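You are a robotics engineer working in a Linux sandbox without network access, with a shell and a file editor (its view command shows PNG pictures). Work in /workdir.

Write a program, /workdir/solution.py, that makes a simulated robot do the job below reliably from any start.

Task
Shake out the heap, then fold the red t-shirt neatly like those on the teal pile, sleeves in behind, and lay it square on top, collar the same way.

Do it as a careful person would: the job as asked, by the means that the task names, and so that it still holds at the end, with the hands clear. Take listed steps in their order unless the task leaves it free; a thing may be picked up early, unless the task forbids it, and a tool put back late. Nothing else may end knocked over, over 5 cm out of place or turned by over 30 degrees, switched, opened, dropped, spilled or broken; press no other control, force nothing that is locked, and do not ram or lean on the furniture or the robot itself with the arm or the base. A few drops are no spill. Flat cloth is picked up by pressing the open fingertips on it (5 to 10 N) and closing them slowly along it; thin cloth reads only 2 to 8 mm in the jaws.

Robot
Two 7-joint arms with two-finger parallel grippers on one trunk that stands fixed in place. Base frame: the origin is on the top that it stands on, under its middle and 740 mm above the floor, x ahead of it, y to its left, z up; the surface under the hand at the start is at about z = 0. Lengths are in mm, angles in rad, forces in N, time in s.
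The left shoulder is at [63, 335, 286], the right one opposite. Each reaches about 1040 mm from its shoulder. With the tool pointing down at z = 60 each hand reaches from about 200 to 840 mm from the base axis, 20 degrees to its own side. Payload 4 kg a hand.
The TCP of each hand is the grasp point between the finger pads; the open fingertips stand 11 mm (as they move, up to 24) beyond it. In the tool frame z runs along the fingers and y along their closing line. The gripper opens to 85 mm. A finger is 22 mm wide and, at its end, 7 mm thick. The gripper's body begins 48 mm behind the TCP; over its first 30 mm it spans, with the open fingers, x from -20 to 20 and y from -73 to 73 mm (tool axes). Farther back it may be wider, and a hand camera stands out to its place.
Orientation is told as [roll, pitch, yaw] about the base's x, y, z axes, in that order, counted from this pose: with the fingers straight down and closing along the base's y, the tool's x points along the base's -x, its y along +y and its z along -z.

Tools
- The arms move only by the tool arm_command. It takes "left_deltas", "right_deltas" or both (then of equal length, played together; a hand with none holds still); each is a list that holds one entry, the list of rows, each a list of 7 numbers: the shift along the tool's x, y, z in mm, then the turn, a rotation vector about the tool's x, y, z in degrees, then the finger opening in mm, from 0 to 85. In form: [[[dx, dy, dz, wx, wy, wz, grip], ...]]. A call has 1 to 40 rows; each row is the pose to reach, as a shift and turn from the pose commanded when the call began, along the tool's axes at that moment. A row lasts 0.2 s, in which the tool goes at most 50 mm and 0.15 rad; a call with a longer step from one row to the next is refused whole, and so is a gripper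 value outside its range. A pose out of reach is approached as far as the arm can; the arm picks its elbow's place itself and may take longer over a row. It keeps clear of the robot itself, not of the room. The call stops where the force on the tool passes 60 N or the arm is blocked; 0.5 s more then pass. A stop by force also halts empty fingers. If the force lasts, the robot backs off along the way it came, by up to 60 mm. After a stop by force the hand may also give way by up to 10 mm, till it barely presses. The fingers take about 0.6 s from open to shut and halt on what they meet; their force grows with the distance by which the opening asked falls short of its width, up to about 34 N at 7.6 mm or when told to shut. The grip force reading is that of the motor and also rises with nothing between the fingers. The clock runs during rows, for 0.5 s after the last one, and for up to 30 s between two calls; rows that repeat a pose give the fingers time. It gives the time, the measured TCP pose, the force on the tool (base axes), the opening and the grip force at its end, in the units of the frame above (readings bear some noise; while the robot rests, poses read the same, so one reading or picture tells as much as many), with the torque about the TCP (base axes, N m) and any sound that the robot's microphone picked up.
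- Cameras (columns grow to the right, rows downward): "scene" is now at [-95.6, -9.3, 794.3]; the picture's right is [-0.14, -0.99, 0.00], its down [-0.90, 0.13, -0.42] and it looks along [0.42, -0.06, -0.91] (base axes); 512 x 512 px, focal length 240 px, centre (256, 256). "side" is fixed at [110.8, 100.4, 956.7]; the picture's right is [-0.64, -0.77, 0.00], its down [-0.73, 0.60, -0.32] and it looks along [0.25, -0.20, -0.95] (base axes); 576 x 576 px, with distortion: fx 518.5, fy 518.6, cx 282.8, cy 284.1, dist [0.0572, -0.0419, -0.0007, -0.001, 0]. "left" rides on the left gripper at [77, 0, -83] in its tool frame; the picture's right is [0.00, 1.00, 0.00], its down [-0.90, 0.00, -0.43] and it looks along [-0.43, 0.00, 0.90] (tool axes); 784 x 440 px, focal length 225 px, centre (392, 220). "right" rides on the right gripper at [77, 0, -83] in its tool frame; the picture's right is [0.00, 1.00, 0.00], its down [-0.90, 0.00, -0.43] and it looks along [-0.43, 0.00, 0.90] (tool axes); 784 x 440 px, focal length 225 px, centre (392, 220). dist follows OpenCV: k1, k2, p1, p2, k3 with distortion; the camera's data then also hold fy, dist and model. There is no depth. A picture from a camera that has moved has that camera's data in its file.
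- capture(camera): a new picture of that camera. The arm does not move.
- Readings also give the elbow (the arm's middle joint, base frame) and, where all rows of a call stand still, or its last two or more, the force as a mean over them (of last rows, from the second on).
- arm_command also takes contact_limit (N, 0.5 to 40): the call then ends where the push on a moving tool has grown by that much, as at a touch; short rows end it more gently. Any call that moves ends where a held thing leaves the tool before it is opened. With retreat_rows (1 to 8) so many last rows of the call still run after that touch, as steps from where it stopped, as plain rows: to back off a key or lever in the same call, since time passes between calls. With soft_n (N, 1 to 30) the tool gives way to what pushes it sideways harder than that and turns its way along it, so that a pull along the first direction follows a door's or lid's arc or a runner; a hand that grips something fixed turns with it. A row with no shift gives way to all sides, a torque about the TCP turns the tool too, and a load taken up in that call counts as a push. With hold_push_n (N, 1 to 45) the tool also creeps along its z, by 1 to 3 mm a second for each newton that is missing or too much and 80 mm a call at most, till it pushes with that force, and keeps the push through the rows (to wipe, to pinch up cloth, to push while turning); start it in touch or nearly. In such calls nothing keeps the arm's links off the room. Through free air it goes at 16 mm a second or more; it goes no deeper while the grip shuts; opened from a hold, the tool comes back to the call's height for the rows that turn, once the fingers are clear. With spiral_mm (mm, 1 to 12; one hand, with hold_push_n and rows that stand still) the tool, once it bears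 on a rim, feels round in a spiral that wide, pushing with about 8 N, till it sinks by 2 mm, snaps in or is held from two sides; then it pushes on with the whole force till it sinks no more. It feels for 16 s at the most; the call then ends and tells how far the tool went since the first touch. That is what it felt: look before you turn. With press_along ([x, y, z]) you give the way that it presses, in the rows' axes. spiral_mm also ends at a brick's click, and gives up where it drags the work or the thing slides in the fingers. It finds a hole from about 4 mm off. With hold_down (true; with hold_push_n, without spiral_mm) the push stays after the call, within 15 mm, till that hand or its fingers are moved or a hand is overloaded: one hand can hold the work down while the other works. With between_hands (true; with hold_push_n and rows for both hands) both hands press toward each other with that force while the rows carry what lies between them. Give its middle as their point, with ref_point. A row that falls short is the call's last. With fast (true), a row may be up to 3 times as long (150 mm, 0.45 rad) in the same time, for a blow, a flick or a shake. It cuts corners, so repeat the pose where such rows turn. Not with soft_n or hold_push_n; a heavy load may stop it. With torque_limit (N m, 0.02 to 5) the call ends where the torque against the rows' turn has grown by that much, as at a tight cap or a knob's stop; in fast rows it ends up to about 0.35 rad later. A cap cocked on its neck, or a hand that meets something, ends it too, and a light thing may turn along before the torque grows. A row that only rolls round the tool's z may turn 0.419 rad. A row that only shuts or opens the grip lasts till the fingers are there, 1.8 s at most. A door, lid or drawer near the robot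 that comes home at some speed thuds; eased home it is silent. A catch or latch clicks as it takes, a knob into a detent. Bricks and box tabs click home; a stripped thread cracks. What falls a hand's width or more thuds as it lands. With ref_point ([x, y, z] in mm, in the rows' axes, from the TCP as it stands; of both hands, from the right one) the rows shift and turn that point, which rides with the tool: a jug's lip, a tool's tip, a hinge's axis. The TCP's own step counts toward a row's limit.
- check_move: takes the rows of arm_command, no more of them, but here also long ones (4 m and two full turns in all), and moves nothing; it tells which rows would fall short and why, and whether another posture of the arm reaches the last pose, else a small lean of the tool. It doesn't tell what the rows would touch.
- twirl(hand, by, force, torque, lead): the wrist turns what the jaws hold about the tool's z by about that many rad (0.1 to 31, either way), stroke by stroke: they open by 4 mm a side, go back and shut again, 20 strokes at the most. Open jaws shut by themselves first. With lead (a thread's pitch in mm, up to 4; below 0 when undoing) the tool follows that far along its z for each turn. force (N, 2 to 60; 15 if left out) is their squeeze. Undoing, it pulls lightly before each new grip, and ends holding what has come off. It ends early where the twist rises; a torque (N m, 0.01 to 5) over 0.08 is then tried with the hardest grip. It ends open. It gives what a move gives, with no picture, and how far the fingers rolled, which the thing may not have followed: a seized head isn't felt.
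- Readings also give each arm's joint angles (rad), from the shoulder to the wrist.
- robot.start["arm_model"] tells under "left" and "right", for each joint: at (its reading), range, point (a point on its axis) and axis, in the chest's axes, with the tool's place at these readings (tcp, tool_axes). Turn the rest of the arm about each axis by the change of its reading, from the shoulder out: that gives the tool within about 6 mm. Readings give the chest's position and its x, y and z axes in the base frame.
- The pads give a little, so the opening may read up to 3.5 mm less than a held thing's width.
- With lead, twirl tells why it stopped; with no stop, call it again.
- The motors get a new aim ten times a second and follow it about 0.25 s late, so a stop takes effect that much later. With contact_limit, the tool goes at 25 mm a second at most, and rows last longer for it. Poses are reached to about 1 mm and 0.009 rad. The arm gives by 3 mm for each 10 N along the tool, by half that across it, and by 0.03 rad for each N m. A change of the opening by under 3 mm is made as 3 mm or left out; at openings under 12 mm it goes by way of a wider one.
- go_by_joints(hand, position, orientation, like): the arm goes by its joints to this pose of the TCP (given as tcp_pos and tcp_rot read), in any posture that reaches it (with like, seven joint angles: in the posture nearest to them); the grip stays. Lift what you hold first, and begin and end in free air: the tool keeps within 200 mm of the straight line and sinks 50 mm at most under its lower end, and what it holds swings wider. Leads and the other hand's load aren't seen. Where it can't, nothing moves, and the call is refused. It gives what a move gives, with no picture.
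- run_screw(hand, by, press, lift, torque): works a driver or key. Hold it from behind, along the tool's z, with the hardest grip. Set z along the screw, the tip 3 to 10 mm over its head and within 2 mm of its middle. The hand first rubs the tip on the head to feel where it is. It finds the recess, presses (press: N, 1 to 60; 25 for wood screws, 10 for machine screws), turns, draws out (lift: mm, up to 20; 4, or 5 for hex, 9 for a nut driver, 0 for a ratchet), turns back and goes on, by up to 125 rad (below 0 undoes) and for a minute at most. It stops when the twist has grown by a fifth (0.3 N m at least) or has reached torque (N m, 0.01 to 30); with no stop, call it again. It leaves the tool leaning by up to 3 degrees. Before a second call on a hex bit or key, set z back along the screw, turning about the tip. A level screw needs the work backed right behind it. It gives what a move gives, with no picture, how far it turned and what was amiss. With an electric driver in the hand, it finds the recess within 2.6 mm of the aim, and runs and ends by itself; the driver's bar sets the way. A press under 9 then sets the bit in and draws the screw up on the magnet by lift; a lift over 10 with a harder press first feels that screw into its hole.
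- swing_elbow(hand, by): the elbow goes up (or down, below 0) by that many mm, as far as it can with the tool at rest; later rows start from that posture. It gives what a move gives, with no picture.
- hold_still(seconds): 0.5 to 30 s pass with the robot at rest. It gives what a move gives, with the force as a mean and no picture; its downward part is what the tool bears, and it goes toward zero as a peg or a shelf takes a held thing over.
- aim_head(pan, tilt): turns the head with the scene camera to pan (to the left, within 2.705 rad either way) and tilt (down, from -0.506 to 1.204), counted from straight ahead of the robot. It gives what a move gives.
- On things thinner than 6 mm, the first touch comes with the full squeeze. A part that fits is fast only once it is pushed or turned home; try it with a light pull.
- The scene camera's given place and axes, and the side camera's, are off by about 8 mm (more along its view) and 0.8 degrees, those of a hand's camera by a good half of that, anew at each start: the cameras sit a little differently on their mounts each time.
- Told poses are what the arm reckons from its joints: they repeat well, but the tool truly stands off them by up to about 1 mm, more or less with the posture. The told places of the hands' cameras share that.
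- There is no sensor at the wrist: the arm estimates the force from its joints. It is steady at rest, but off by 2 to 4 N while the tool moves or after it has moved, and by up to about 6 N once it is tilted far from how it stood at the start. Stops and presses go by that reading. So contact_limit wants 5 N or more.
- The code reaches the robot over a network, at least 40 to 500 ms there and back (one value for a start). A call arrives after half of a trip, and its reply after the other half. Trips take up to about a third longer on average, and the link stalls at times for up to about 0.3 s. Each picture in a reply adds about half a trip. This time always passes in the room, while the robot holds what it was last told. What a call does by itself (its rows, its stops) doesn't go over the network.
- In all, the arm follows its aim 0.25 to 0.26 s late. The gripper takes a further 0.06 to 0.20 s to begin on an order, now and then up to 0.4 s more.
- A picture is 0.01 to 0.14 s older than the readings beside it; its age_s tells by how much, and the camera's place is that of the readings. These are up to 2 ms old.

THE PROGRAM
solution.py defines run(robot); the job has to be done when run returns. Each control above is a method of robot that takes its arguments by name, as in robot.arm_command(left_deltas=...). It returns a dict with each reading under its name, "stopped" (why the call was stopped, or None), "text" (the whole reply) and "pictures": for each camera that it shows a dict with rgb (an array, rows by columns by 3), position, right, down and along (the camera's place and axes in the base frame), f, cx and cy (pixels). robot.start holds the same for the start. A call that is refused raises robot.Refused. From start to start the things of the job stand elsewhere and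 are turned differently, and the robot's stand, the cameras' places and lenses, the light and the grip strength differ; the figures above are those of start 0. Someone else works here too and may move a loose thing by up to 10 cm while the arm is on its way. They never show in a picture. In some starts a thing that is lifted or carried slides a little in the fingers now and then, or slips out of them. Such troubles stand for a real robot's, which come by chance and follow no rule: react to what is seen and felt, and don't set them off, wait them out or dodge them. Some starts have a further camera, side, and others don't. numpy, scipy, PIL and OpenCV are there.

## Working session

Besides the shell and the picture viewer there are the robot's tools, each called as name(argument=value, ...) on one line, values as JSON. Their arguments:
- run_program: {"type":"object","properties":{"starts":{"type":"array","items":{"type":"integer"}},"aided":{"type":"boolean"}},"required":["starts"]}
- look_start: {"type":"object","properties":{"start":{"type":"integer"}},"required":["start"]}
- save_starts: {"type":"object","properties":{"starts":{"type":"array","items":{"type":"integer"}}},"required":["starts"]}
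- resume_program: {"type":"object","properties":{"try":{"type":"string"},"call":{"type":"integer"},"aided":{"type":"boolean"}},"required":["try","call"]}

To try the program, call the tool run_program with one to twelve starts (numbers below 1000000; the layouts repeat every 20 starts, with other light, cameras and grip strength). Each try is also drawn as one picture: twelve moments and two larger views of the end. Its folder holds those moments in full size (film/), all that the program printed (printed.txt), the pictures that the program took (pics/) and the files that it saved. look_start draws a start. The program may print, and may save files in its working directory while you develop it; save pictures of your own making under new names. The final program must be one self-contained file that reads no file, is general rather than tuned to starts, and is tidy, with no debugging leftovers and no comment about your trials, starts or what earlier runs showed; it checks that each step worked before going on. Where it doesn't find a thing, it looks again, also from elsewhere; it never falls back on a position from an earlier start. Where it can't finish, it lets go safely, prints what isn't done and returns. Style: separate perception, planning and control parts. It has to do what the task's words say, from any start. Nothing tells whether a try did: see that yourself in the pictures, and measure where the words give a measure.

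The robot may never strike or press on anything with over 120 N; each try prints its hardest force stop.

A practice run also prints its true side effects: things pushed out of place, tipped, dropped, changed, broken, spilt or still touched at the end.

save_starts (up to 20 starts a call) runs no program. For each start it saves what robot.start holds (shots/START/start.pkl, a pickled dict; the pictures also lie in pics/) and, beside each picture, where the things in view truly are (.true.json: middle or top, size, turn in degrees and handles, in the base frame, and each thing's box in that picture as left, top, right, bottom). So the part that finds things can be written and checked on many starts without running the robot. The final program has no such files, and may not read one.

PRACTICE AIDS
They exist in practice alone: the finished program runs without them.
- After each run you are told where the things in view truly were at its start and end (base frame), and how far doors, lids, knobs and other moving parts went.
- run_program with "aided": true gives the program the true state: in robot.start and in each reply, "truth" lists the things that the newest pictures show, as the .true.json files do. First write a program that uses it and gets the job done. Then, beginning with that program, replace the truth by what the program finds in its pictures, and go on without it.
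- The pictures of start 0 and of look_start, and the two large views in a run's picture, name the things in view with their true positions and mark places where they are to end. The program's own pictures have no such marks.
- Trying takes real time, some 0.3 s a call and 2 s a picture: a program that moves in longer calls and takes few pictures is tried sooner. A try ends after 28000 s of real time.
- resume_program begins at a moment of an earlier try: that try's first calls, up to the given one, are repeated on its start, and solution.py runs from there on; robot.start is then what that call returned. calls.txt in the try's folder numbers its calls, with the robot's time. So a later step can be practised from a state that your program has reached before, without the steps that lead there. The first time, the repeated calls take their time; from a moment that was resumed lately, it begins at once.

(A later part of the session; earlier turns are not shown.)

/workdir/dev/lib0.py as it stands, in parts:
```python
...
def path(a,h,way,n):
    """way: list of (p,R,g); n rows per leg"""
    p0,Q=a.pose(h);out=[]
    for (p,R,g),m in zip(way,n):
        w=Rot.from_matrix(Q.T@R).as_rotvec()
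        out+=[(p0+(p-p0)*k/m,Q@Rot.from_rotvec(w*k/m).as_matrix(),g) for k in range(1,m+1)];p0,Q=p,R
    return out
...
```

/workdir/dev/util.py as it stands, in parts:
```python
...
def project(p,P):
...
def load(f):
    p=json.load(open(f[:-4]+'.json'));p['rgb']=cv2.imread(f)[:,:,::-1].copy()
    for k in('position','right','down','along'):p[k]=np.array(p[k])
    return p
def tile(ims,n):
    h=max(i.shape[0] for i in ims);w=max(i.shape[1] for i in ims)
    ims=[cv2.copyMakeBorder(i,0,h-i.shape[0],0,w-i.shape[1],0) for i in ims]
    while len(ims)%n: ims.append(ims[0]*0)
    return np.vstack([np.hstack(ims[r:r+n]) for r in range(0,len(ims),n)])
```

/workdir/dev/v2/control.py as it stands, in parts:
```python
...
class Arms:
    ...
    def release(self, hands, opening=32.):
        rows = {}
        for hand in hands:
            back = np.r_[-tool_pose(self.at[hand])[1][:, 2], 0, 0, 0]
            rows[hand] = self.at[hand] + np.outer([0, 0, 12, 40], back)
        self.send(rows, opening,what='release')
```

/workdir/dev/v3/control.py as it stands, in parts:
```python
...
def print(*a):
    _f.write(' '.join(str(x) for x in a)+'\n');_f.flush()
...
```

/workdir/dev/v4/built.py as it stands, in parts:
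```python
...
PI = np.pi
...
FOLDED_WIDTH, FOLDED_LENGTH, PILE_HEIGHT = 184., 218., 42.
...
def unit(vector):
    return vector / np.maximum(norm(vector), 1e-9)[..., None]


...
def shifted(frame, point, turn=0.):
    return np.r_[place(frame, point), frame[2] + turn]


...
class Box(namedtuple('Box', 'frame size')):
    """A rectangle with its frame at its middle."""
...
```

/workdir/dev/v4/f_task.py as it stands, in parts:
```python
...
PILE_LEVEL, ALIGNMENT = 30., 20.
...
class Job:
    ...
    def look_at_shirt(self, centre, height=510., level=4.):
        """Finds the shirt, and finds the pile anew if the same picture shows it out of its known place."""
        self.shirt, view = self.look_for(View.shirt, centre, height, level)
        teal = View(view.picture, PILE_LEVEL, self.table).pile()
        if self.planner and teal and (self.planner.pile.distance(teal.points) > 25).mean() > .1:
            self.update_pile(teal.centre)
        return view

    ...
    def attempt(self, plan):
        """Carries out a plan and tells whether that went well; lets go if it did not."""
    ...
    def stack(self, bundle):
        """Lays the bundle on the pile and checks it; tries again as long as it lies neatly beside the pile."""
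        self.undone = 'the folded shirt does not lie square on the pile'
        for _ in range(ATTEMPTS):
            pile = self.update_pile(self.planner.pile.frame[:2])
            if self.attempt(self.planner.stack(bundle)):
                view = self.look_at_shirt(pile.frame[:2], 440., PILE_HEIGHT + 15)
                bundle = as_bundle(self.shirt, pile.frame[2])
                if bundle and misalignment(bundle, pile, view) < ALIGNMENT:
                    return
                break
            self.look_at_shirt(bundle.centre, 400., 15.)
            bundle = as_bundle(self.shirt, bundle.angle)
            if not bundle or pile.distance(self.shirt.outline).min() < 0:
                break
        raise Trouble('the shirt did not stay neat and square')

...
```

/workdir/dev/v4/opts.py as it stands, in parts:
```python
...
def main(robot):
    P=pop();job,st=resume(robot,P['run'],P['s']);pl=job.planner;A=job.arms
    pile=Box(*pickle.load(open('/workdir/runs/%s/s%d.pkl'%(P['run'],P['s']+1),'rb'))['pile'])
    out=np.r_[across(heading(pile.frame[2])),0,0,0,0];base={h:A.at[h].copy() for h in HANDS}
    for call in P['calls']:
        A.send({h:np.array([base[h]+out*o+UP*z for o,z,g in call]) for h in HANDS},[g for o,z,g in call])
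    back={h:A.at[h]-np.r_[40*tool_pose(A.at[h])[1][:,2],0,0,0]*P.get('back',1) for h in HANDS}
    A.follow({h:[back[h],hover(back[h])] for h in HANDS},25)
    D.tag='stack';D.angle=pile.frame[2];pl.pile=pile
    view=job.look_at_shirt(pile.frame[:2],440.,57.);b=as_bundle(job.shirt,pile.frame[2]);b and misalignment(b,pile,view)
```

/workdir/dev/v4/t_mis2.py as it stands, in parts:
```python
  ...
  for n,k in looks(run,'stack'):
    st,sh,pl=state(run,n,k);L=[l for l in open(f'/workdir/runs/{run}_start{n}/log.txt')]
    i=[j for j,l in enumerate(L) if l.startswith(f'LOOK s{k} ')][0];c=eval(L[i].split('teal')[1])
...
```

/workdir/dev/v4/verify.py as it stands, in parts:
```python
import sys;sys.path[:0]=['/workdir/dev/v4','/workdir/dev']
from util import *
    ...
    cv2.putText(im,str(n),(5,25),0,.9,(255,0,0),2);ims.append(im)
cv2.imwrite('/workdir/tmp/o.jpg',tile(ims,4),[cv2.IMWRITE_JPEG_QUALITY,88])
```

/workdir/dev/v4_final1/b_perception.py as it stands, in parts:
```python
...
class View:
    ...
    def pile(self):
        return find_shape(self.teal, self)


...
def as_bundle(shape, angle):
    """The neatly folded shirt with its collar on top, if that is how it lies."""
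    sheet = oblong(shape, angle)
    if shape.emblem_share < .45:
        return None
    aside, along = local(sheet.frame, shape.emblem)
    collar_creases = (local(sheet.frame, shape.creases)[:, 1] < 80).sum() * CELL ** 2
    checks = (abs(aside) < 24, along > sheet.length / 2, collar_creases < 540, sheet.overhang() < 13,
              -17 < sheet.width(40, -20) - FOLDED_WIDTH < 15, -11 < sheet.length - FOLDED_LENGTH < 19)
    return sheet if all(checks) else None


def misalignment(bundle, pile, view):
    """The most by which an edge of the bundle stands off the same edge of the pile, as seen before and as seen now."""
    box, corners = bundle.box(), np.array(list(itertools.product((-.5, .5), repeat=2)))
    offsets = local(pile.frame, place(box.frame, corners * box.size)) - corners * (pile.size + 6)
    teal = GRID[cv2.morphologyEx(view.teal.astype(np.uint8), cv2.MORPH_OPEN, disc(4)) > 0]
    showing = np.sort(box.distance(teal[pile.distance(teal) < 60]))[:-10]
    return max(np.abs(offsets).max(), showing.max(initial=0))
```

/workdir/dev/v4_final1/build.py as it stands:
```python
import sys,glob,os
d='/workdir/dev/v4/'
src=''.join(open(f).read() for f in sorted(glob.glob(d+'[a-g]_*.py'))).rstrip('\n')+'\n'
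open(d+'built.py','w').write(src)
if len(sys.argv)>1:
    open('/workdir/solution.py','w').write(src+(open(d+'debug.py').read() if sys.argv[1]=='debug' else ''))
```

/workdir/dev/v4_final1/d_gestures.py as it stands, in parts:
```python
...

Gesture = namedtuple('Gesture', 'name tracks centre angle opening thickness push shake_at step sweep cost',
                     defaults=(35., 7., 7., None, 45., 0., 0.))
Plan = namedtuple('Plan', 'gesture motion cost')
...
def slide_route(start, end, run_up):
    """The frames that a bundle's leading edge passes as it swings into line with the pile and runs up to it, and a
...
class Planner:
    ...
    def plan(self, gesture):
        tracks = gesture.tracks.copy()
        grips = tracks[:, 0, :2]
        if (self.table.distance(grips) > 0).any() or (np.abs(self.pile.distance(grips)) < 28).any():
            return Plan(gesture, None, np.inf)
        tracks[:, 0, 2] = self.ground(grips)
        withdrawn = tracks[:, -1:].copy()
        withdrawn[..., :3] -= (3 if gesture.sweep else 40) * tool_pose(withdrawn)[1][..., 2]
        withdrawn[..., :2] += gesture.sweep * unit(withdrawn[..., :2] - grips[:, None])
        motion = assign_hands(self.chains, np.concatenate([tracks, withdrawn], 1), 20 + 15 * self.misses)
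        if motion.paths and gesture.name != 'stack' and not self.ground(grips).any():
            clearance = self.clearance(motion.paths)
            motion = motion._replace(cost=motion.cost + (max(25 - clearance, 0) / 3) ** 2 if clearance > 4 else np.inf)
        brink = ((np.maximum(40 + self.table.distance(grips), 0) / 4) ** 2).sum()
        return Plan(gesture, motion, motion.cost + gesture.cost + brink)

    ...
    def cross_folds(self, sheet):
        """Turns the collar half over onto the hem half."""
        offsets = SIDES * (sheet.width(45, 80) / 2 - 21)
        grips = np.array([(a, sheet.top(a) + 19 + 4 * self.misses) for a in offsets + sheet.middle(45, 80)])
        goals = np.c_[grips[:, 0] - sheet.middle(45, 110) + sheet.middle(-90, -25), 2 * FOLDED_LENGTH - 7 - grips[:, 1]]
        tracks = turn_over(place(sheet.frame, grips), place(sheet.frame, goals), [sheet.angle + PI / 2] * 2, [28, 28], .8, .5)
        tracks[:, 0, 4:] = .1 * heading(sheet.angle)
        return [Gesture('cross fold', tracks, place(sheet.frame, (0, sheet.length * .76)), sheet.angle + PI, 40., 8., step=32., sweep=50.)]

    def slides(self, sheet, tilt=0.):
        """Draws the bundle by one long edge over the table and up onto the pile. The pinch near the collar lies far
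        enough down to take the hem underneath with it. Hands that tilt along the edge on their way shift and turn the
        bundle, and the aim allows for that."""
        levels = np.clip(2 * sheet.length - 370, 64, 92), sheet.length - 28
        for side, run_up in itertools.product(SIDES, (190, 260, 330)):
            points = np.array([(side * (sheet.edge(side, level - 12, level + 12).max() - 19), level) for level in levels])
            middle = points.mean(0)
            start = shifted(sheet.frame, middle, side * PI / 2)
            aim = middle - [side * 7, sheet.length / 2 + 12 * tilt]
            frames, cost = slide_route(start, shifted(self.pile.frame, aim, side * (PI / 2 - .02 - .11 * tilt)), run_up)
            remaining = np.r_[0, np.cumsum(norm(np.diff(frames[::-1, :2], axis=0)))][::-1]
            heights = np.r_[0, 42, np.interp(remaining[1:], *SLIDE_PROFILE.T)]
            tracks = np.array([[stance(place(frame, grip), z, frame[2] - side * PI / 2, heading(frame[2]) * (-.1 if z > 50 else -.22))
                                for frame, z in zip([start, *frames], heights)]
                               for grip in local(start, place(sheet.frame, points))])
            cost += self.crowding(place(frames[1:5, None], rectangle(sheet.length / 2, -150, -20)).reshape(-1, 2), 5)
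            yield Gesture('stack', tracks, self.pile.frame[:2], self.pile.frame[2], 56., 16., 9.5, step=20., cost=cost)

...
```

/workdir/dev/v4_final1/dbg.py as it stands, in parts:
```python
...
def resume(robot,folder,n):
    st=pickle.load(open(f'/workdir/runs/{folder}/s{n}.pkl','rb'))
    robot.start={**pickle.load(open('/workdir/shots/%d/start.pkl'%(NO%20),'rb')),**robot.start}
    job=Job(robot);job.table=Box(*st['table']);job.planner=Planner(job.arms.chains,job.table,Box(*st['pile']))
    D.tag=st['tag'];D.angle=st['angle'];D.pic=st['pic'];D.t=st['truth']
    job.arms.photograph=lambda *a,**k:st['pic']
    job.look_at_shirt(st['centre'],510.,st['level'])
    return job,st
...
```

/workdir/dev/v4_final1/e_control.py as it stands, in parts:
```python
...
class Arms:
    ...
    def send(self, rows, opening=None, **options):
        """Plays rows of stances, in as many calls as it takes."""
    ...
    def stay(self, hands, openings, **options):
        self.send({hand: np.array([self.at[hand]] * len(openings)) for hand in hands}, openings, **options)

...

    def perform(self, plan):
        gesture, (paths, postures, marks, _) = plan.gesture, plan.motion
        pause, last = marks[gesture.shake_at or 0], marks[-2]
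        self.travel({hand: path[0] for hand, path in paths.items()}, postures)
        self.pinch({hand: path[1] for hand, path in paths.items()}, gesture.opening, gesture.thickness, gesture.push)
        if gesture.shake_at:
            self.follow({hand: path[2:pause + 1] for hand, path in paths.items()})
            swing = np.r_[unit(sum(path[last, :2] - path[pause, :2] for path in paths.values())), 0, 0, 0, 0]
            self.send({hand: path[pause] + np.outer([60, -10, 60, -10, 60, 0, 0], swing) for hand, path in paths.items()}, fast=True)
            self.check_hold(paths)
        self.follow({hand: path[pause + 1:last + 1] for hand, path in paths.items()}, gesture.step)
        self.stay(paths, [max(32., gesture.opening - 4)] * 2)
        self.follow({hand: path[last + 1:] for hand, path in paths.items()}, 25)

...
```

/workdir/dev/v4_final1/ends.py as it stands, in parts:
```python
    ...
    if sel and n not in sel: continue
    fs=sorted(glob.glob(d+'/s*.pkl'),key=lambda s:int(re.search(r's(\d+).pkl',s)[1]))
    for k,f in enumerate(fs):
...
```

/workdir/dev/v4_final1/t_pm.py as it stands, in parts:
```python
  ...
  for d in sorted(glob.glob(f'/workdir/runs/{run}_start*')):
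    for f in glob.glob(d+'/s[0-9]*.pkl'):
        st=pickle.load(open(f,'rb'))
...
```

```bash
cd /workdir/dev/v4; cat > t_rel.py <<'EOF'
import sys;sys.path.insert(0,'/workdir/dev')
from util import *
import re
ims=[]
for d in sys.argv[1:]:
    d=glob.glob('/workdir/runs/'+d)[0];f=sorted(glob.glob(d+'/s[0-9]*.pkl'),key=lambda s:int(re.search(r's(\d+).pkl',s)[1]))[-1]
    st=pickle.load(open(f,'rb'));c=st['pile'][0][:2];a=st['pile'][0][2];u=np.array([np.cos(a),np.sin(a)]);v=np.array([-u[1],u[0]])
    I,J=np.meshgrid(np.arange(-150,150,.8),np.arange(-140,140,.8),indexing='ij');P=c+I[...,None]*u+J[...,None]*v
    im=cv2.remap(st['pic']['rgb'],(project(st['pic'],np.dstack([P,np.full(I.shape,57.)]))-.5).astype(np.float32),None,cv2.INTER_CUBIC)[:,:,::-1].copy()
    cv2.putText(im,'%s z%.0f'%(d.split('/')[-1],st['truth'].get('top_z',0)),(5,18),0,.6,(255,0,0),2);ims.append(im)
    print(d[-11:],*[l.strip()[:110] for l in open(d+'/log.txt') if l.startswith(('VARIANT','MISAL'))])
cv2.imwrite('/workdir/tmp/o.jpg',tile(ims,5),[cv2.IMWRITE_JPEG_QUALITY,90])
EOF
rm -f /workdir/tmp/o.jpg; python3 t_rel.py 041_start88 '043*' '044*' '045*' '046*'
```

```text
041_start88 MISALIGN 16 off [8.2 7.5] 0.04 [172.  226.6] [171.8 212.4] [460.0, -318.0, 31.0] -26.0
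043_start88 VARIANT run='041_start88',s=7,calls=[[(7,0,23),(14,0,38),(21,0,52),(21,0,52)]] MISALIGN 15 off [11.5  6.7] 0.03 [177.1 227.2] [171.8 212.4] [460.0, -318.0, 31.0] -26.0
044_start88 VARIANT run='041_start88',s=7,calls=[[(0,0,28),(0,0,28)]] MISALIGN 16 off [9.9 7.4] 0.04 [175.1 226.9] [171.8 212.4] [460.0, -318.0, 31.0] -26.0
045_start88 VARIANT run='041_start88',s=7,calls=[[(0,0,52),(0,0,52)],[(10,0,52),(20,0,52),(30,3,52)]] MISALIGN 24 off [16.   8.6] 0.07 [178.2 225.2] [171.8 212.4] [460.0, -318.0, 31.0] -25.0
046_start88 VARIANT run='041_start88',s=7,calls=[[(0,6,0),(0,12,0),(0,12,52),(0,12,52)]] MISALIGN 18 off [13.7  6.8] 0.03 [175.3 228.2] [171.8 212.4] [460.0, -318.0, 31.0] -26.0
```

View /workdir/tmp/o.jpg

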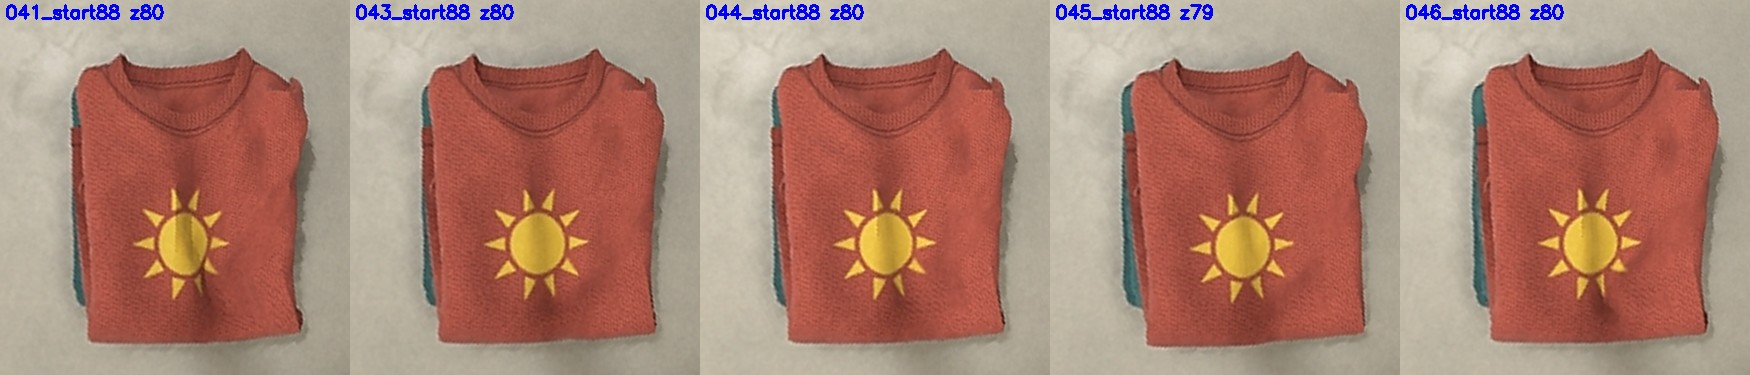

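```bash
cd /workdir/dev/v4; python3 - <<'EOF'
def sub(f,a,b):
    s=open(f).read();assert s.count(a)==1,(f,a,s.count(a));open(f,'w').write(s.replace(a,b))
sub('d_gestures.py','''Gesture = namedtuple('Gesture', 'name tracks centre angle opening thickness push shake_at step sweep cost',
                     defaults=(35., 7., 7., None, 45., 0., 0.))''','''# One track of stances for each hand, from the pinch to the release, and where the shirt is to lie afterwards. The hands
# move on by `ease` while their fingers open, and then by `sweep` with the fingers open.
Gesture = namedtuple('Gesture', 'name tracks centre angle opening thickness push shake_at step ease sweep cost',
                     defaults=(35., 7., 7., None, 45., 0., 0., 0.))''')
sub('d_gestures.py',"withdrawn[..., :2] += gesture.sweep * unit(withdrawn[..., :2] - grips[:, None])","withdrawn[..., :2] += (gesture.ease + gesture.sweep) * unit(tracks[:, -1:, :2] - tracks[:, -2:-1, :2])")
sub('d_gestures.py','''        enough down to take the hem underneath with it. Hands that tilt along the edge on their way shift and turn the
        bundle, and the aim allows for that."""''','''        enough down to take the hem underneath with it. The aim allows for the pile's top shirt being drawn along a
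        little, and for hands that tilt along the edge on their way, which shifts and turns the bundle."""''')
sub('d_gestures.py','''            aim = middle - [side * 7, sheet.length / 2 + 12 * tilt]
            frames, cost = slide_route(start, shifted(self.pile.frame, aim, side * (PI / 2 - .02 - .11 * tilt)), run_up)
''','''            target = shifted(self.pile.frame, (side * 4, -4))
            end = shifted(target, middle - [side * 11, sheet.length / 2 + 12 * tilt], side * (PI / 2 - .02 - .11 * tilt))
            frames, cost = slide_route(start, end, run_up)
''')
sub('d_gestures.py',"Gesture('stack', tracks, self.pile.frame[:2], self.pile.frame[2], 56., 16., 9.5, step=20., cost=cost)","Gesture('stack', tracks, target[:2], target[2], 56., 16., 9.5, step=20., ease=21., cost=cost)")
sub('d_gestures.py',"2 * FOLDED_LENGTH - 7 - grips[:, 1]","2 * FOLDED_LENGTH - 1 - grips[:, 1]")
sub('b_perception.py',"-11 < sheet.length - FOLDED_LENGTH < 19","-9 < sheet.length - FOLDED_LENGTH < 20")
sub('b_perception.py',"(pile.size + 6)","(pile.size + 10)")
sub('e_control.py','''        self.stay(paths, [max(32., gesture.opening - 4)] * 2)
''','''        self.release({hand: unit(path[last, :2] - path[last - 1, :2]) for hand, path in paths.items()},
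                     max(32., gesture.opening - 4), gesture.ease)
''')
sub('e_control.py','''    def perform(self, plan):''','''    def release(self, ways, opening, ease):
        """Opens the fingers; hands that ease onward meanwhile do not push the cloth back with their rear fingers."""
        shares = np.array([.4, .7, 1, 1] if ease else [1., 1])
        self.send({hand: self.at[hand] + np.outer(ease * shares, np.r_[way, 0, 0, 0, 0]) for hand, way in ways.items()},
                  opening * shares)

    def perform(self, plan):''')
sub('f_task.py','''            if self.attempt(self.planner.stack(bundle)):
                view = self.look_at_shirt(pile.frame[:2], 440., PILE_HEIGHT + 15)
                bundle = as_bundle(self.shirt, pile.frame[2])
                if bundle and misalignment(bundle, pile, view) < ALIGNMENT:
''','''            plan = self.planner.stack(bundle)
            if self.attempt(plan):
                view = self.look_at_shirt(plan.gesture.centre, 440., PILE_HEIGHT + 15)
                bundle, target = as_bundle(self.shirt, plan.gesture.angle), np.r_[plan.gesture.centre, plan.gesture.angle]
                if bundle and misalignment(bundle, Box(target, pile.size), view) < ALIGNMENT:
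''')
EOF
cat > opts.py <<'EOF'
def main(robot):
    job,st=resume(robot,'041_start71',7);pl=job.planner;b=as_bundle(job.shirt,st['angle'])
    del job.arms.photograph
    job.stack(b)
EOF
python3 build.py debug; (python3 mock.py 2 | tail -2 & python3 mock.py 15 | tail -2; wait); grep -B8 'GESTURE stack' /workdir/runs/041_start71/log.txt | cut -c1-150; sed -n '/^def resume/,/return job/p' dbg.py
```

```text
stack        cpu  3.1 cost    41 motion    15 hands rl         centre [ 454. -284.] angle -119 rows 57 joints 3
The red t-shirt lies folded on the pile.
stack        cpu  4.9 cost    12 motion    11 hands rl         centre [341. 423.] angle   -0 rows 52 joints 2
The red t-shirt lies folded on the pile.
LOOK s7 #93 cross fold c [490.  68.] area 0.26 em 0.67 cut 0 collar None hem 0 open 0.29 z 39.0 teal [440.0, -305.0, 31.0]
   truth {"own_corners": [[568.0, 30.0, 6.0], [497.0, -15.0, 8.0], [454.0, -7.0, 17.0], [492.0, 22.0, 23.0]], "neck": [572.0, -3.0, 2.0], "corners": [
CHECK as_bundle 111111 L 220 w 189 187 188 over 2 em [-17.1 150.3] cr 120 sq 0.00 bot [ -7.  -7.  -1.  -5. -57. -57.]
  #94 go_/go_by_joints cpu 0.3 real 5 clk 278.9  l [470, 470, 234] F[-1, -1, -1] w84.8 r [470, -470, 234] F[-1, -2, -2] w36.0
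  #95 go_/go_by_joints cpu 0.0 real 3 clk 280.8  l [470, 470, 234] F[-1, -1, -1] w84.8 r [381, -313, 284] F[0, -2, -1] w36.0
  #96 arm/photograph cpu 0.0 real 2 clk 282.3  l [470, 470, 234] F[-1, -1, -1] w84.8 r [382, -314, 283] F[0, -2, -1] w85.2
  #97 capture cpu 0.0
PILE Box(frame=array([ 440.4, -310.2,   -2.1]), size=array([173.2, 212.6])) {'name': 'folded teal t-shirt', 'centre': [440.0, -305.0, 31.0], 'size': [
GESTURE stack #97 lr cost 61 motion 35 grips [[472.0, -20.0], [385.0, 65.0]] to [ 440. -310.] -123
def resume(robot,folder,n):
    st=pickle.load(open(f'/workdir/runs/{folder}/s{n}.pkl','rb'))
    robot.start={**pickle.load(open('/workdir/shots/%d/start.pkl'%(NO%20),'rb')),**robot.start}
    job=Job(robot);job.table=Box(*st['table']);job.planner=Planner(job.arms.chains,job.table,Box(*st['pile']))
    D.tag=st['tag'];D.angle=st['angle'];D.pic=st['pic'];D.t=st['truth']
    job.arms.photograph=lambda *a,**k:st['pic']
    job.look_at_shirt(st['centre'],510.,st['level'])
    return job,st
```

```bash
cd /workdir/dev/v4; ls -la; cat opts.py; cat build.py; wc -l *.py
```

```text
total 328
drwxr-xr-x  2 agent agent  4096 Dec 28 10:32 .
drwxr-xr-x 11 agent agent  4096 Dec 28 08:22 ..
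-rw-r--r--  1 agent agent  2847 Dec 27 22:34 a_geometry.py
-rw-r--r--  1 agent agent 14356 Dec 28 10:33 b_perception.py
-rw-r--r--  1 agent agent   291 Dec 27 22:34 build.py
-rw-r--r--  1 agent agent 67234 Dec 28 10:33 built.py
-rw-r--r--  1 agent agent 14592 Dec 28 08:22 c_arms.py
-rw-r--r--  1 agent agent 20127 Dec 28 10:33 d_gestures.py
-rw-r--r--  1 agent agent  5447 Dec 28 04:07 dbg.py
-rw-r--r--  1 agent agent    46 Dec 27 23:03 debug.py
-rw-r--r--  1 agent agent  7980 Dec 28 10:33 e_control.py
-rw-r--r--  1 agent agent  1326 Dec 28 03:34 ends.py
-rw-r--r--  1 agent agent   907 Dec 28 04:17 exps.py
-rw-r--r--  1 agent agent  7332 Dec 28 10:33 f_task.py
-rw-r--r--  1 agent agent  5154 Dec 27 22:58 mock.py
-rw-r--r--  1 agent agent  1016 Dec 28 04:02 off.py
-rw-r--r--  1 agent agent   153 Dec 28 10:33 opts.py
-rw-r--r--  1 agent agent  1016 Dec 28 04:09 opts_cross.py
-rw-r--r--  1 agent agent    39 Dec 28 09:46 opts_full.py
-rw-r--r--  1 agent agent   992 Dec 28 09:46 opts_release.py
-rw-r--r--  1 agent agent  2960 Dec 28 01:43 opts_resume.py
-rw-r--r--  1 agent agent   504 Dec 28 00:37 peek.py
-rw-r--r--  1 agent agent   271 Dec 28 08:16 summ.sh
-rw-r--r--  1 agent agent   459 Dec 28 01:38 t8.py
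-rw-r--r--  1 agent agent   270 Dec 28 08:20 t_b.py
-rw-r--r--  1 agent agent   889 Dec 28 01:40 t_brute.py
-rw-r--r--  1 agent agent  1094 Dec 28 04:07 t_c.py
-rw-r--r--  1 agent agent  1757 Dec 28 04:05 t_crease.py
-rw-r--r--  1 agent agent   780 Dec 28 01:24 t_cross.py
-rw-r--r--  1 agent agent   788 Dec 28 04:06 t_d.py
-rw-r--r--  1 agent agent   915 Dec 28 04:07 t_e.py
-rw-r--r--  1 agent agent  1253 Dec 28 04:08 t_f.py
-rw-r--r--  1 agent agent   908 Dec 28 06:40 t_g.py
-rw-r--r--  1 agent agent   839 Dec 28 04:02 t_lean.py
-rw-r--r--  1 agent agent   486 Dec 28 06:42 t_m.py
-rw-r--r--  1 agent agent  1938 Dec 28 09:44 t_mis.py
-rw-r--r--  1 agent agent  1597 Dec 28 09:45 t_mis2.py
-rw-r--r--  1 agent agent   647 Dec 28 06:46 t_o.py
-rw-r--r--  1 agent agent  1235 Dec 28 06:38 t_p.py
-rw-r--r--  1 agent agent   901 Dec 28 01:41 t_pile.py
-rw-r--r--  1 agent agent   517 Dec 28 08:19 t_pm.py
-rw-r--r--  1 agent agent   924 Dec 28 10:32 t_rel.py
-rw-r--r--  1 agent agent  1872 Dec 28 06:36 t_s.py
-rw-r--r--  1 agent agent   477 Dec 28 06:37 t_s2.py
-rw-r--r--  1 agent agent   965 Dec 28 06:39 t_s3.py
-rw-r--r--  1 agent agent   847 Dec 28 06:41 t_s4.py
-rw-r--r--  1 agent agent   542 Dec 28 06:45 t_s5.py
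-rw-r--r--  1 agent agent  1062 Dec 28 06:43 t_sl0.py
-rw-r--r--  1 agent agent   984 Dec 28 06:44 t_sl1.py
-rw-r--r--  1 agent agent   321 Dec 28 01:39 t_slide.py
-rw-r--r--  1 agent agent   820 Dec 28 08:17 t_tr.py
-rw-r--r--  1 agent agent  1545 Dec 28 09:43 verify.py
def main(robot):
    job,st=resume(robot,'041_start71',7);pl=job.planner;b=as_bundle(job.shirt,st['angle'])
    del job.arms.photograph
    job.stack(b)
import sys,glob,os
d='/workdir/dev/v4/'
src=''.join(open(f).read() for f in sorted(glob.glob(d+'[a-g]_*.py'))).rstrip('\n')+'\n'
open(d+'built.py','w').write(src)
if len(sys.argv)>1:
    open('/workdir/solution.py','w').write(src+(open(d+'debug.py').read() if sys.argv[1]=='debug' else ''))
    86 a_geometry.py
   286 b_perception.py
     6 build.py
  1262 built.py
   262 c_arms.py
   318 d_gestures.py
    83 dbg.py
     3 debug.py
   147 e_control.py
    19 ends.py
    14 exps.py
   163 f_task.py
    71 mock.py
    16 off.py
     4 opts.py
    16 opts_cross.py
     1 opts_full.py
    15 opts_release.py
    39 opts_resume.py
    10 peek.py
     8 t8.py
     5 t_b.py
    15 t_brute.py
    18 t_c.py
    23 t_crease.py
    11 t_cross.py
    13 t_d.py
    10 t_e.py
    19 t_f.py
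    15 t_g.py
     9 t_lean.py
    10 t_m.py
    23 t_mis.py
    20 t_mis2.py
     7 t_o.py
    18 t_p.py
    12 t_pile.py
    12 t_pm.py
    12 t_rel.py
    19 t_s.py
     7 t_s2.py
    16 t_s3.py
    14 t_s4.py
     9 t_s5.py
    20 t_sl0.py
    19 t_sl1.py
     5 t_slide.py
    16 t_tr.py
    18 verify.py
  3224 total
```

```bash
cd /workdir/dev/v4; cat a_geometry.py b_perception.py
```

```text
"""Shakes out a red t-shirt, folds it and lays it on the pile of teal ones.

The shirt is drawn out, shaken and spread face up. One side is folded behind while it is turned over, then the
other side, then the collar half over the hem half. The bundle is slid onto the pile by one long edge. Every step
is checked in a picture; a step that failed is repeated, and a fold that is not neat is shaken out again.

Lengths are in mm and angles in rad, in the robot's base frame.
A frame (x, y, angle) has its origin at the collar and points toward the hem; a point in it is (across, along).
A stance (x, y, z, yaw, lean x, lean y) places the fingertips; the jaws close at right angles to the yaw.
"""
import itertools
from collections import namedtuple

import cv2
import numpy as np
from scipy.ndimage import gaussian_filter1d, map_coordinates
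from scipy.spatial.transform import Rotation

PI = np.pi
SHIRT_LENGTH, SHIRT_WIDTH, SHIRT_AREA = 435., 315., 147e3
FOLDED_WIDTH, FOLDED_LENGTH, PILE_HEIGHT = 184., 218., 42.
SIDES = np.array([1., -1.])


class Trouble(Exception):
    """A step did not go as planned."""


# ======================================================================================================================
# Geometry
# ======================================================================================================================

def wrap(angle):
    return (angle + PI) % (2 * PI) - PI


def heading(angle):
    return np.stack([np.cos(angle), np.sin(angle)], -1)


def azimuth(vector):
    return np.arctan2(vector[..., 1], vector[..., 0])


def norm(vector):
    return np.linalg.norm(vector, axis=-1)


def unit(vector):
    return vector / np.maximum(norm(vector), 1e-9)[..., None]


def across(vector):
    return np.stack([-vector[..., 1], vector[..., 0]], -1)


def place(frame, points):
    frame, points = np.asarray(frame, float), np.asarray(points, float)
    along = heading(frame[..., 2])
    return frame[..., :2] + points[..., :1] * across(along) + points[..., 1:] * along


def local(frame, points):
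    offset, along = np.asarray(points, float) - frame[:2], heading(frame[2])
    return np.stack([offset @ across(along), offset @ along], -1)


def shifted(frame, point, turn=0.):
    return np.r_[place(frame, point), frame[2] + turn]


def even_steps(line, step):
    covered = np.r_[0, np.cumsum(norm(np.diff(line, axis=0)))]
    marks = np.arange(0, covered[-1], step)
    return np.stack([np.interp(marks, covered, column) for column in line.T], 1)


class Box(namedtuple('Box', 'frame size')):
    """A rectangle with its frame at its middle."""

    def distance(self, points):
        """How far the points lie outside it; negative within."""
        beyond = np.abs(local(self.frame, points)) - self.size / 2
        return norm(np.maximum(beyond, 0)) + np.minimum(beyond.max(-1), 0)


# ======================================================================================================================
# Perception
# ======================================================================================================================

CELL, FAR, LEFT = 2., 900., 760.
GRID = np.stack(np.meshgrid(np.arange(FAR, -60, -CELL), np.arange(LEFT, -LEFT, -CELL), indexing='ij'), -1)
BEFORE_ROBOT = norm(GRID - [330, 0]) < 300
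NECKLINE = np.array([(90, 26), (63, 14), (53, 0), (30, 10), (0, 14), (-30, 10), (-53, 0), (-63, 14), (-90, 26)], float)
EMBLEM_AREA = 3500.


def project(picture, points):
    offset = points - np.asarray(picture['position'])
    scale = picture['f'] / np.maximum(offset @ np.asarray(picture['along']), 1e-3)
    return np.stack([offset @ np.asarray(picture['right']) * scale + picture['cx'],
                     offset @ np.asarray(picture['down']) * scale + picture['cy']], -1)


def sample(image, points):
    return map_coordinates(image, [(FAR - points[..., 0]) / CELL, (LEFT - points[..., 1]) / CELL], order=1, mode='nearest')


def disc(radius):
    size = 2 * int(round(radius / CELL)) + 1
    return cv2.getStructuringElement(cv2.MORPH_ELLIPSE, (size, size))


class View:
    """A picture laid out on a level plane, its cells sorted by their colour against that of the table."""

    def __init__(self, picture, height, table=None):
        self.picture = picture
        pixels = project(picture, np.dstack([GRID, np.full(GRID.shape[:2], height)])).astype(np.float32) - .5
        rows, columns = picture['rgb'].shape[:2]
        seen = (pixels > 1).all(-1) & (pixels < [columns - 2, rows - 2]).all(-1)
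        rgb = cv2.remap(picture['rgb'], np.clip(pixels, -9, 9999), None, cv2.INTER_CUBIC)
        rgb = cv2.GaussianBlur(rgb.astype(np.float32), (0, 0), .7) + 4
        beyond = np.zeros(seen.shape) if table is None else table.distance(GRID)
        pale = rgb[seen & (BEFORE_ROBOT if table is None else beyond < -20) & (rgb.max(-1) < 1.45 * rgb.min(-1))]
        if len(pale) < 500:
            raise Trouble('the table is not in the picture')
        red, green, blue = (rgb / np.median(pale[pale.sum(1) >= np.median(pale.sum(1))], 0)).transpose(2, 0, 1)
        near = seen & (beyond < 30)
        self.yellow = near & (green > 1.6 * blue) & (red > 1.7 * blue) & (green > .6)
        self.red = near & (red > 1.55 * green) & (red > 1.5 * blue) & (green < 1.3 * blue)
        self.teal = near & (green > 1.35 * red) & (blue > 1.35 * red)
        tint = np.maximum(np.abs(np.log(red / green)), np.abs(np.log(blue / green)))
        self.bare = seen & (tint < .1) & (green > .55)
        self.floor = seen & (tint > .16) & ~(self.red | self.yellow | self.teal)
        self.hidden = ~seen | near & (tint < .2) & (green < .25)
        self.shaded = cv2.morphologyEx(np.log(np.maximum(red, .01)), cv2.MORPH_BLACKHAT, disc(10)) > .25

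    def shirt(self):
        return find_shape(self.red | self.yellow, self)

    def pile(self):
        return find_shape(self.teal, self)


class Shape:
    """A patch of cloth as it is seen from above."""

    def __init__(self, contour, view):
        self.mask = cv2.drawContours(np.zeros(GRID.shape[:2], np.uint8), [contour], 0, 1, -1)
        self.points = GRID[self.mask > 0]
        self.area, self.centre = len(self.points) * CELL ** 2, self.points.mean(0)
        line = gaussian_filter1d(GRID[contour[:, 0, 1], contour[:, 0, 0]], 1., axis=0, mode='wrap')
        if (across(line) * np.roll(line, -1, 0)).sum() < 0:
            line = line[::-1]
        self.outline = even_steps(np.vstack([line, line[:1]]), CELL)
        self.cut_off = (view.hidden & (cv2.dilate(self.mask, disc(8)) > self.mask)).sum() > 25
        self.creases = GRID[view.shaded & (cv2.erode(self.mask, disc(5)) > 0)]
        emblem = GRID[view.yellow & (self.mask > 0)]
        self.emblem_share = len(emblem) * CELL ** 2 / EMBLEM_AREA
        self.emblem = emblem.mean(0) if self.emblem_share > .05 else None

    def ends(self):
        rim = self.outline[::3]
        return rim[list(np.unravel_index(norm(rim[:, None] - rim).argmax(), (len(rim),) * 2))]

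    def offset(self, points):
        """How far the points lie from the line between its ends."""
        first, last = self.ends()
        return np.abs((points - first) @ across(unit(last - first)))

    def step_inside(self, tip, inset):
        """A point just inside the outline, and the direction from the outline to it."""
        inward = unit(self.points[norm(self.points - tip) < 40].mean(0) - tip)
        return tip + inward * inset, azimuth(inward)

    def corners(self):
        """The outline's corners, sharp and outlying ones first."""
        kernel = disc(40).astype(np.float32)
        share = sample(cv2.filter2D(self.mask.astype(np.float32), -1, kernel / kernel.sum()), self.outline)
        reach = norm(self.outline - self.centre)
        found = []
        for tip in self.outline[np.argsort(2 * share - reach / reach.max())]:
            if all(norm(tip - other) > 50 for other in found):
                found.append(tip)
        return np.array(found[:7])

    def squared(self, angle):
        """The direction of its straight edges that lies nearest to an angle."""
        edges = azimuth(np.roll(self.outline, 15, 0) - self.outline)
        angle += np.angle(np.exp(4j * (edges - angle)).sum()) / 4
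        for spread in (.3, .2, .2):
            offsets = wrap(4 * (edges - angle)) / 4
            angle += np.average(offsets, weights=(np.abs(offsets) < spread) + 1e-9)
        return angle

    def match(self, line):
        """Lays a line, given in a frame, on the stretch of outline that fits it best: (misfit, frame)."""
        model = even_steps(gaussian_filter1d(even_steps(line, CELL), 1.5, axis=0, mode='nearest'), CELL) @ [1j, 1]
        outline = self.outline @ [1, 1j]
        stretches = outline[(np.arange(len(outline))[:, None] + np.arange(len(model))) % len(outline)]
        middles, centred = stretches.mean(1), model - model.mean()
        turns = np.exp(1j * np.angle(stretches @ np.conj(centred)))
        misfits = np.sqrt((np.abs(stretches - middles[:, None] - turns[:, None] * centred) ** 2).mean(1))
        best = misfits.argmin()
        origin = middles[best] - turns[best] * model.mean()
        return misfits[best], np.array([origin.real, origin.imag, np.angle(turns[best])])

    def collar(self, tolerance=3.6):
        """The frame of the neckline, if the outline shows one."""
        fits = []
        for wider in np.arange(-8., 10., 2.):
            line = NECKLINE + np.clip(NECKLINE / 53, -1, 1) * [wider, 0]
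            misfit, frame = self.match(line)
            fits.append((misfit + .04 * abs(wider), frame))
        return best_fit(fits, tolerance)

    def hem(self):
        """A frame at the middle of the hem that points toward the collar, if the outline shows the hem and its corners."""
        lines = [[(half, 130), (half, 0), (-half, 0), (-half, 130)] for half in np.arange(135., 170., 3.)]
        return best_fit([self.match(np.array(line)) for line in lines], 9.)

    def cuff(self):
        """A frame at the middle of a cuff that points up its sleeve, if the outline shows one."""
        lines = [np.array([(half, 50), (half, 0), (-half, 0), (-half - 4, 30)]) for half in (40., 44., 48.)]
        return best_fit([self.match(form) for line in lines for form in (line, line[::-1] * [-1, 1])], 6.)


def best_fit(fits, tolerance):
    misfit, best = min(fits, key=lambda fit: fit[0], default=(np.inf, None))
    return best if misfit < tolerance else None


def find_shape(mask, view):
    mask = cv2.morphologyEx(cv2.morphologyEx(mask.astype(np.uint8), cv2.MORPH_CLOSE, disc(2)), cv2.MORPH_OPEN, disc(2))
    contour = max(cv2.findContours(mask, cv2.RETR_EXTERNAL, cv2.CHAIN_APPROX_NONE)[0], key=cv2.contourArea, default=None)
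    return Shape(contour, view) if contour is not None and cv2.contourArea(contour) * CELL ** 2 > 6000 else None


class Sheet:
    """An outline with a frame, for measuring its edges."""

    def __init__(self, outline, frame):
        self.frame, self.angle, self.rim = np.array(frame, float), frame[2], local(frame, outline)
        self.length = np.median([self.bottom(a) for a in (-50, -25, 0, 25, 50)])
        self.centre = place(frame, (0, self.length / 2))

    def crossings(self, axis, level):
        off = np.abs(self.rim[:, axis] - level)
        return self.rim[off < off.min() + 2, 1 - axis]

    def top(self, a):
        return self.crossings(0, a).min()

    def bottom(self, a):
        return self.crossings(0, a).max()

    def edge(self, side, first, last):
        """How far one side's edge lies from the middle line, between two levels; levels below 0 count from the bottom."""
        levels = np.linspace(first % self.length, last % self.length, 21)
        return np.array([(side * self.crossings(1, level)).max() for level in levels])

    def side(self, side, first, last):
        return np.median(self.edge(side, first, last))

    def width(self, first, last):
        return self.side(1, first, last) + self.side(-1, first, last)

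    def middle(self, first, last):
        return (self.side(1, first, last) - self.side(-1, first, last)) / 2

    def wider_side(self):
        return np.sign(self.rim[:, 0].max() + self.rim[:, 0].min())

    def overhang(self):
        """The most by which anything sticks out beyond its straight sides and its bottom."""
        sides = [(side * self.rim[:, 0]).max() - self.side(side, 40, -20) for side in SIDES]
        return max(*sides, self.rim[:, 1].max() - self.length)

    def box(self):
        return Box(np.r_[self.centre, self.angle], np.array([self.width(40, -20), self.length]))


def oblong(shape, angle):
    """A shape with straight edges, its frame at the middle of the end from which the angle points away."""
    frame = np.r_[shape.centre, shape.squared(angle)]
    frame = shifted(frame, (0, local(frame, shape.outline)[:, 1].min() - 1))
    return Sheet(shape.outline, shifted(frame, (Sheet(shape.outline, frame).middle(-130, -20), 0)))


def find_table(scene, *close_views):
    """The rectangle that holds the most table top and the least floor; close views count for more."""
    weights = sum((1 if view is scene else 2) * (view.bare - 2. * view.floor)[::3, ::3] for view in (scene, *close_views))
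    points, weights = GRID[::3, ::3][weights != 0], np.clip(weights[weights != 0], -2, 1)
    edges, best = np.arange(-1200., 1201., 6.), (-np.inf, None)
    for angle in np.radians(np.arange(0, 90)):
        frame = np.array([300., 0, angle])
        spots, limits = local(frame, points), np.array([(-200., 200.)] * 2)
        for axis in (0, 1, 0, 1):
            low, high = limits[1 - axis]
            within = (spots[:, 1 - axis] > low) & (spots[:, 1 - axis] < high)
            total = np.r_[0, np.cumsum(np.histogram(spots[within, axis], edges, weights=weights[within])[0] - .5)]
            first, last = total[:200].argmin(), 200 + total[200:].argmax()
            limits[axis] = edges[[first, last]]
        if total[last] - total[first] > best[0]:
            best = total[last] - total[first], Box(shifted(frame, limits.mean(1)), np.ptp(limits, axis=1))
    return best[1]


def as_pile(shape):
    """The box of the top shirt on the pile, pointing away from its collar."""
    collar = shape.collar(4.5)
    if collar is None:
        return None
    box = oblong(shape, collar[2]).box()
    return box if np.abs(box.size - [FOLDED_WIDTH, FOLDED_LENGTH]).max() < 30 else None


def as_flat(shape, angle=None):
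    """The shirt spread out face up, if that is how it lies."""
    collar = shape.collar()
    if collar is None or shape.emblem_share < .5 or shape.area < .82 * SHIRT_AREA:
        return None
    sheet = Sheet(shape.outline, collar)
    for _ in range(3):
        sheet = Sheet(shape.outline, sheet.frame + [0, 0, sheet.middle(-80, -25) / (sheet.length - 50)])
    aside, along = local(sheet.frame, shape.emblem)
    checks = (abs(sheet.length - SHIRT_LENGTH) < 32, abs(sheet.width(-80, -25) - SHIRT_WIDTH) < 18, sheet.length - along > 254,
              max(abs(sheet.bottom(a) - sheet.length) for a in (-125, -100, 100, 125)) < 20,
              abs(shape.squared(sheet.angle) - sheet.angle) < .08, abs(aside) < 16, along > 135)
    return sheet if all(checks) else None


def as_half(shape, angle):
    """The shirt face down with one side folded in, if that is how it lies."""
    sheet = oblong(shape, angle)
    checks = (shape.emblem is None, abs(sheet.length - SHIRT_LENGTH) < 32,
              abs(sheet.width(-130, -20) - (SHIRT_WIDTH + FOLDED_WIDTH) / 2) < 20,
              np.ptp(sheet.edge(-sheet.wider_side(), 55, -35)) < 15)
    return sheet if all(checks) else None


def as_strip(shape, angle):
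    """The shirt face down with both sides folded in, if that is how it lies."""
    sheet = oblong(shape, angle)
    widths = np.array([sheet.width(*levels) for levels in ((45, 120), (150, -130), (-100, -20))])
    checks = (shape.emblem is None, abs(sheet.length - SHIRT_LENGTH) < 32, sheet.overhang() < 14,
              np.abs(widths - FOLDED_WIDTH).max() < 22)
    return sheet if all(checks) else None


def as_bundle(shape, angle):
    """The neatly folded shirt with its collar on top, if that is how it lies."""
    sheet = oblong(shape, angle)
    if shape.emblem_share < .45:
        return None
    aside, along = local(sheet.frame, shape.emblem)
    collar_creases = (local(sheet.frame, shape.creases)[:, 1] < 80).sum() * CELL ** 2
    checks = (abs(aside) < 24, along > sheet.length / 2, collar_creases < 540, sheet.overhang() < 13,
              -17 < sheet.width(40, -20) - FOLDED_WIDTH < 15, -9 < sheet.length - FOLDED_LENGTH < 20)
    return sheet if all(checks) else None


def misalignment(bundle, pile, view):
    """The most by which an edge of the bundle stands off the same edge of the pile, as seen before and as seen now."""
    box, corners = bundle.box(), np.array(list(itertools.product((-.5, .5), repeat=2)))
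    offsets = local(pile.frame, place(box.frame, corners * box.size)) - corners * (pile.size + 10)
    teal = GRID[cv2.morphologyEx(view.teal.astype(np.uint8), cv2.MORPH_OPEN, disc(4)) > 0]
    showing = np.sort(box.distance(teal[pile.distance(teal) < 60]))[:-10]
    return max(np.abs(offsets).max(), showing.max(initial=0))
```

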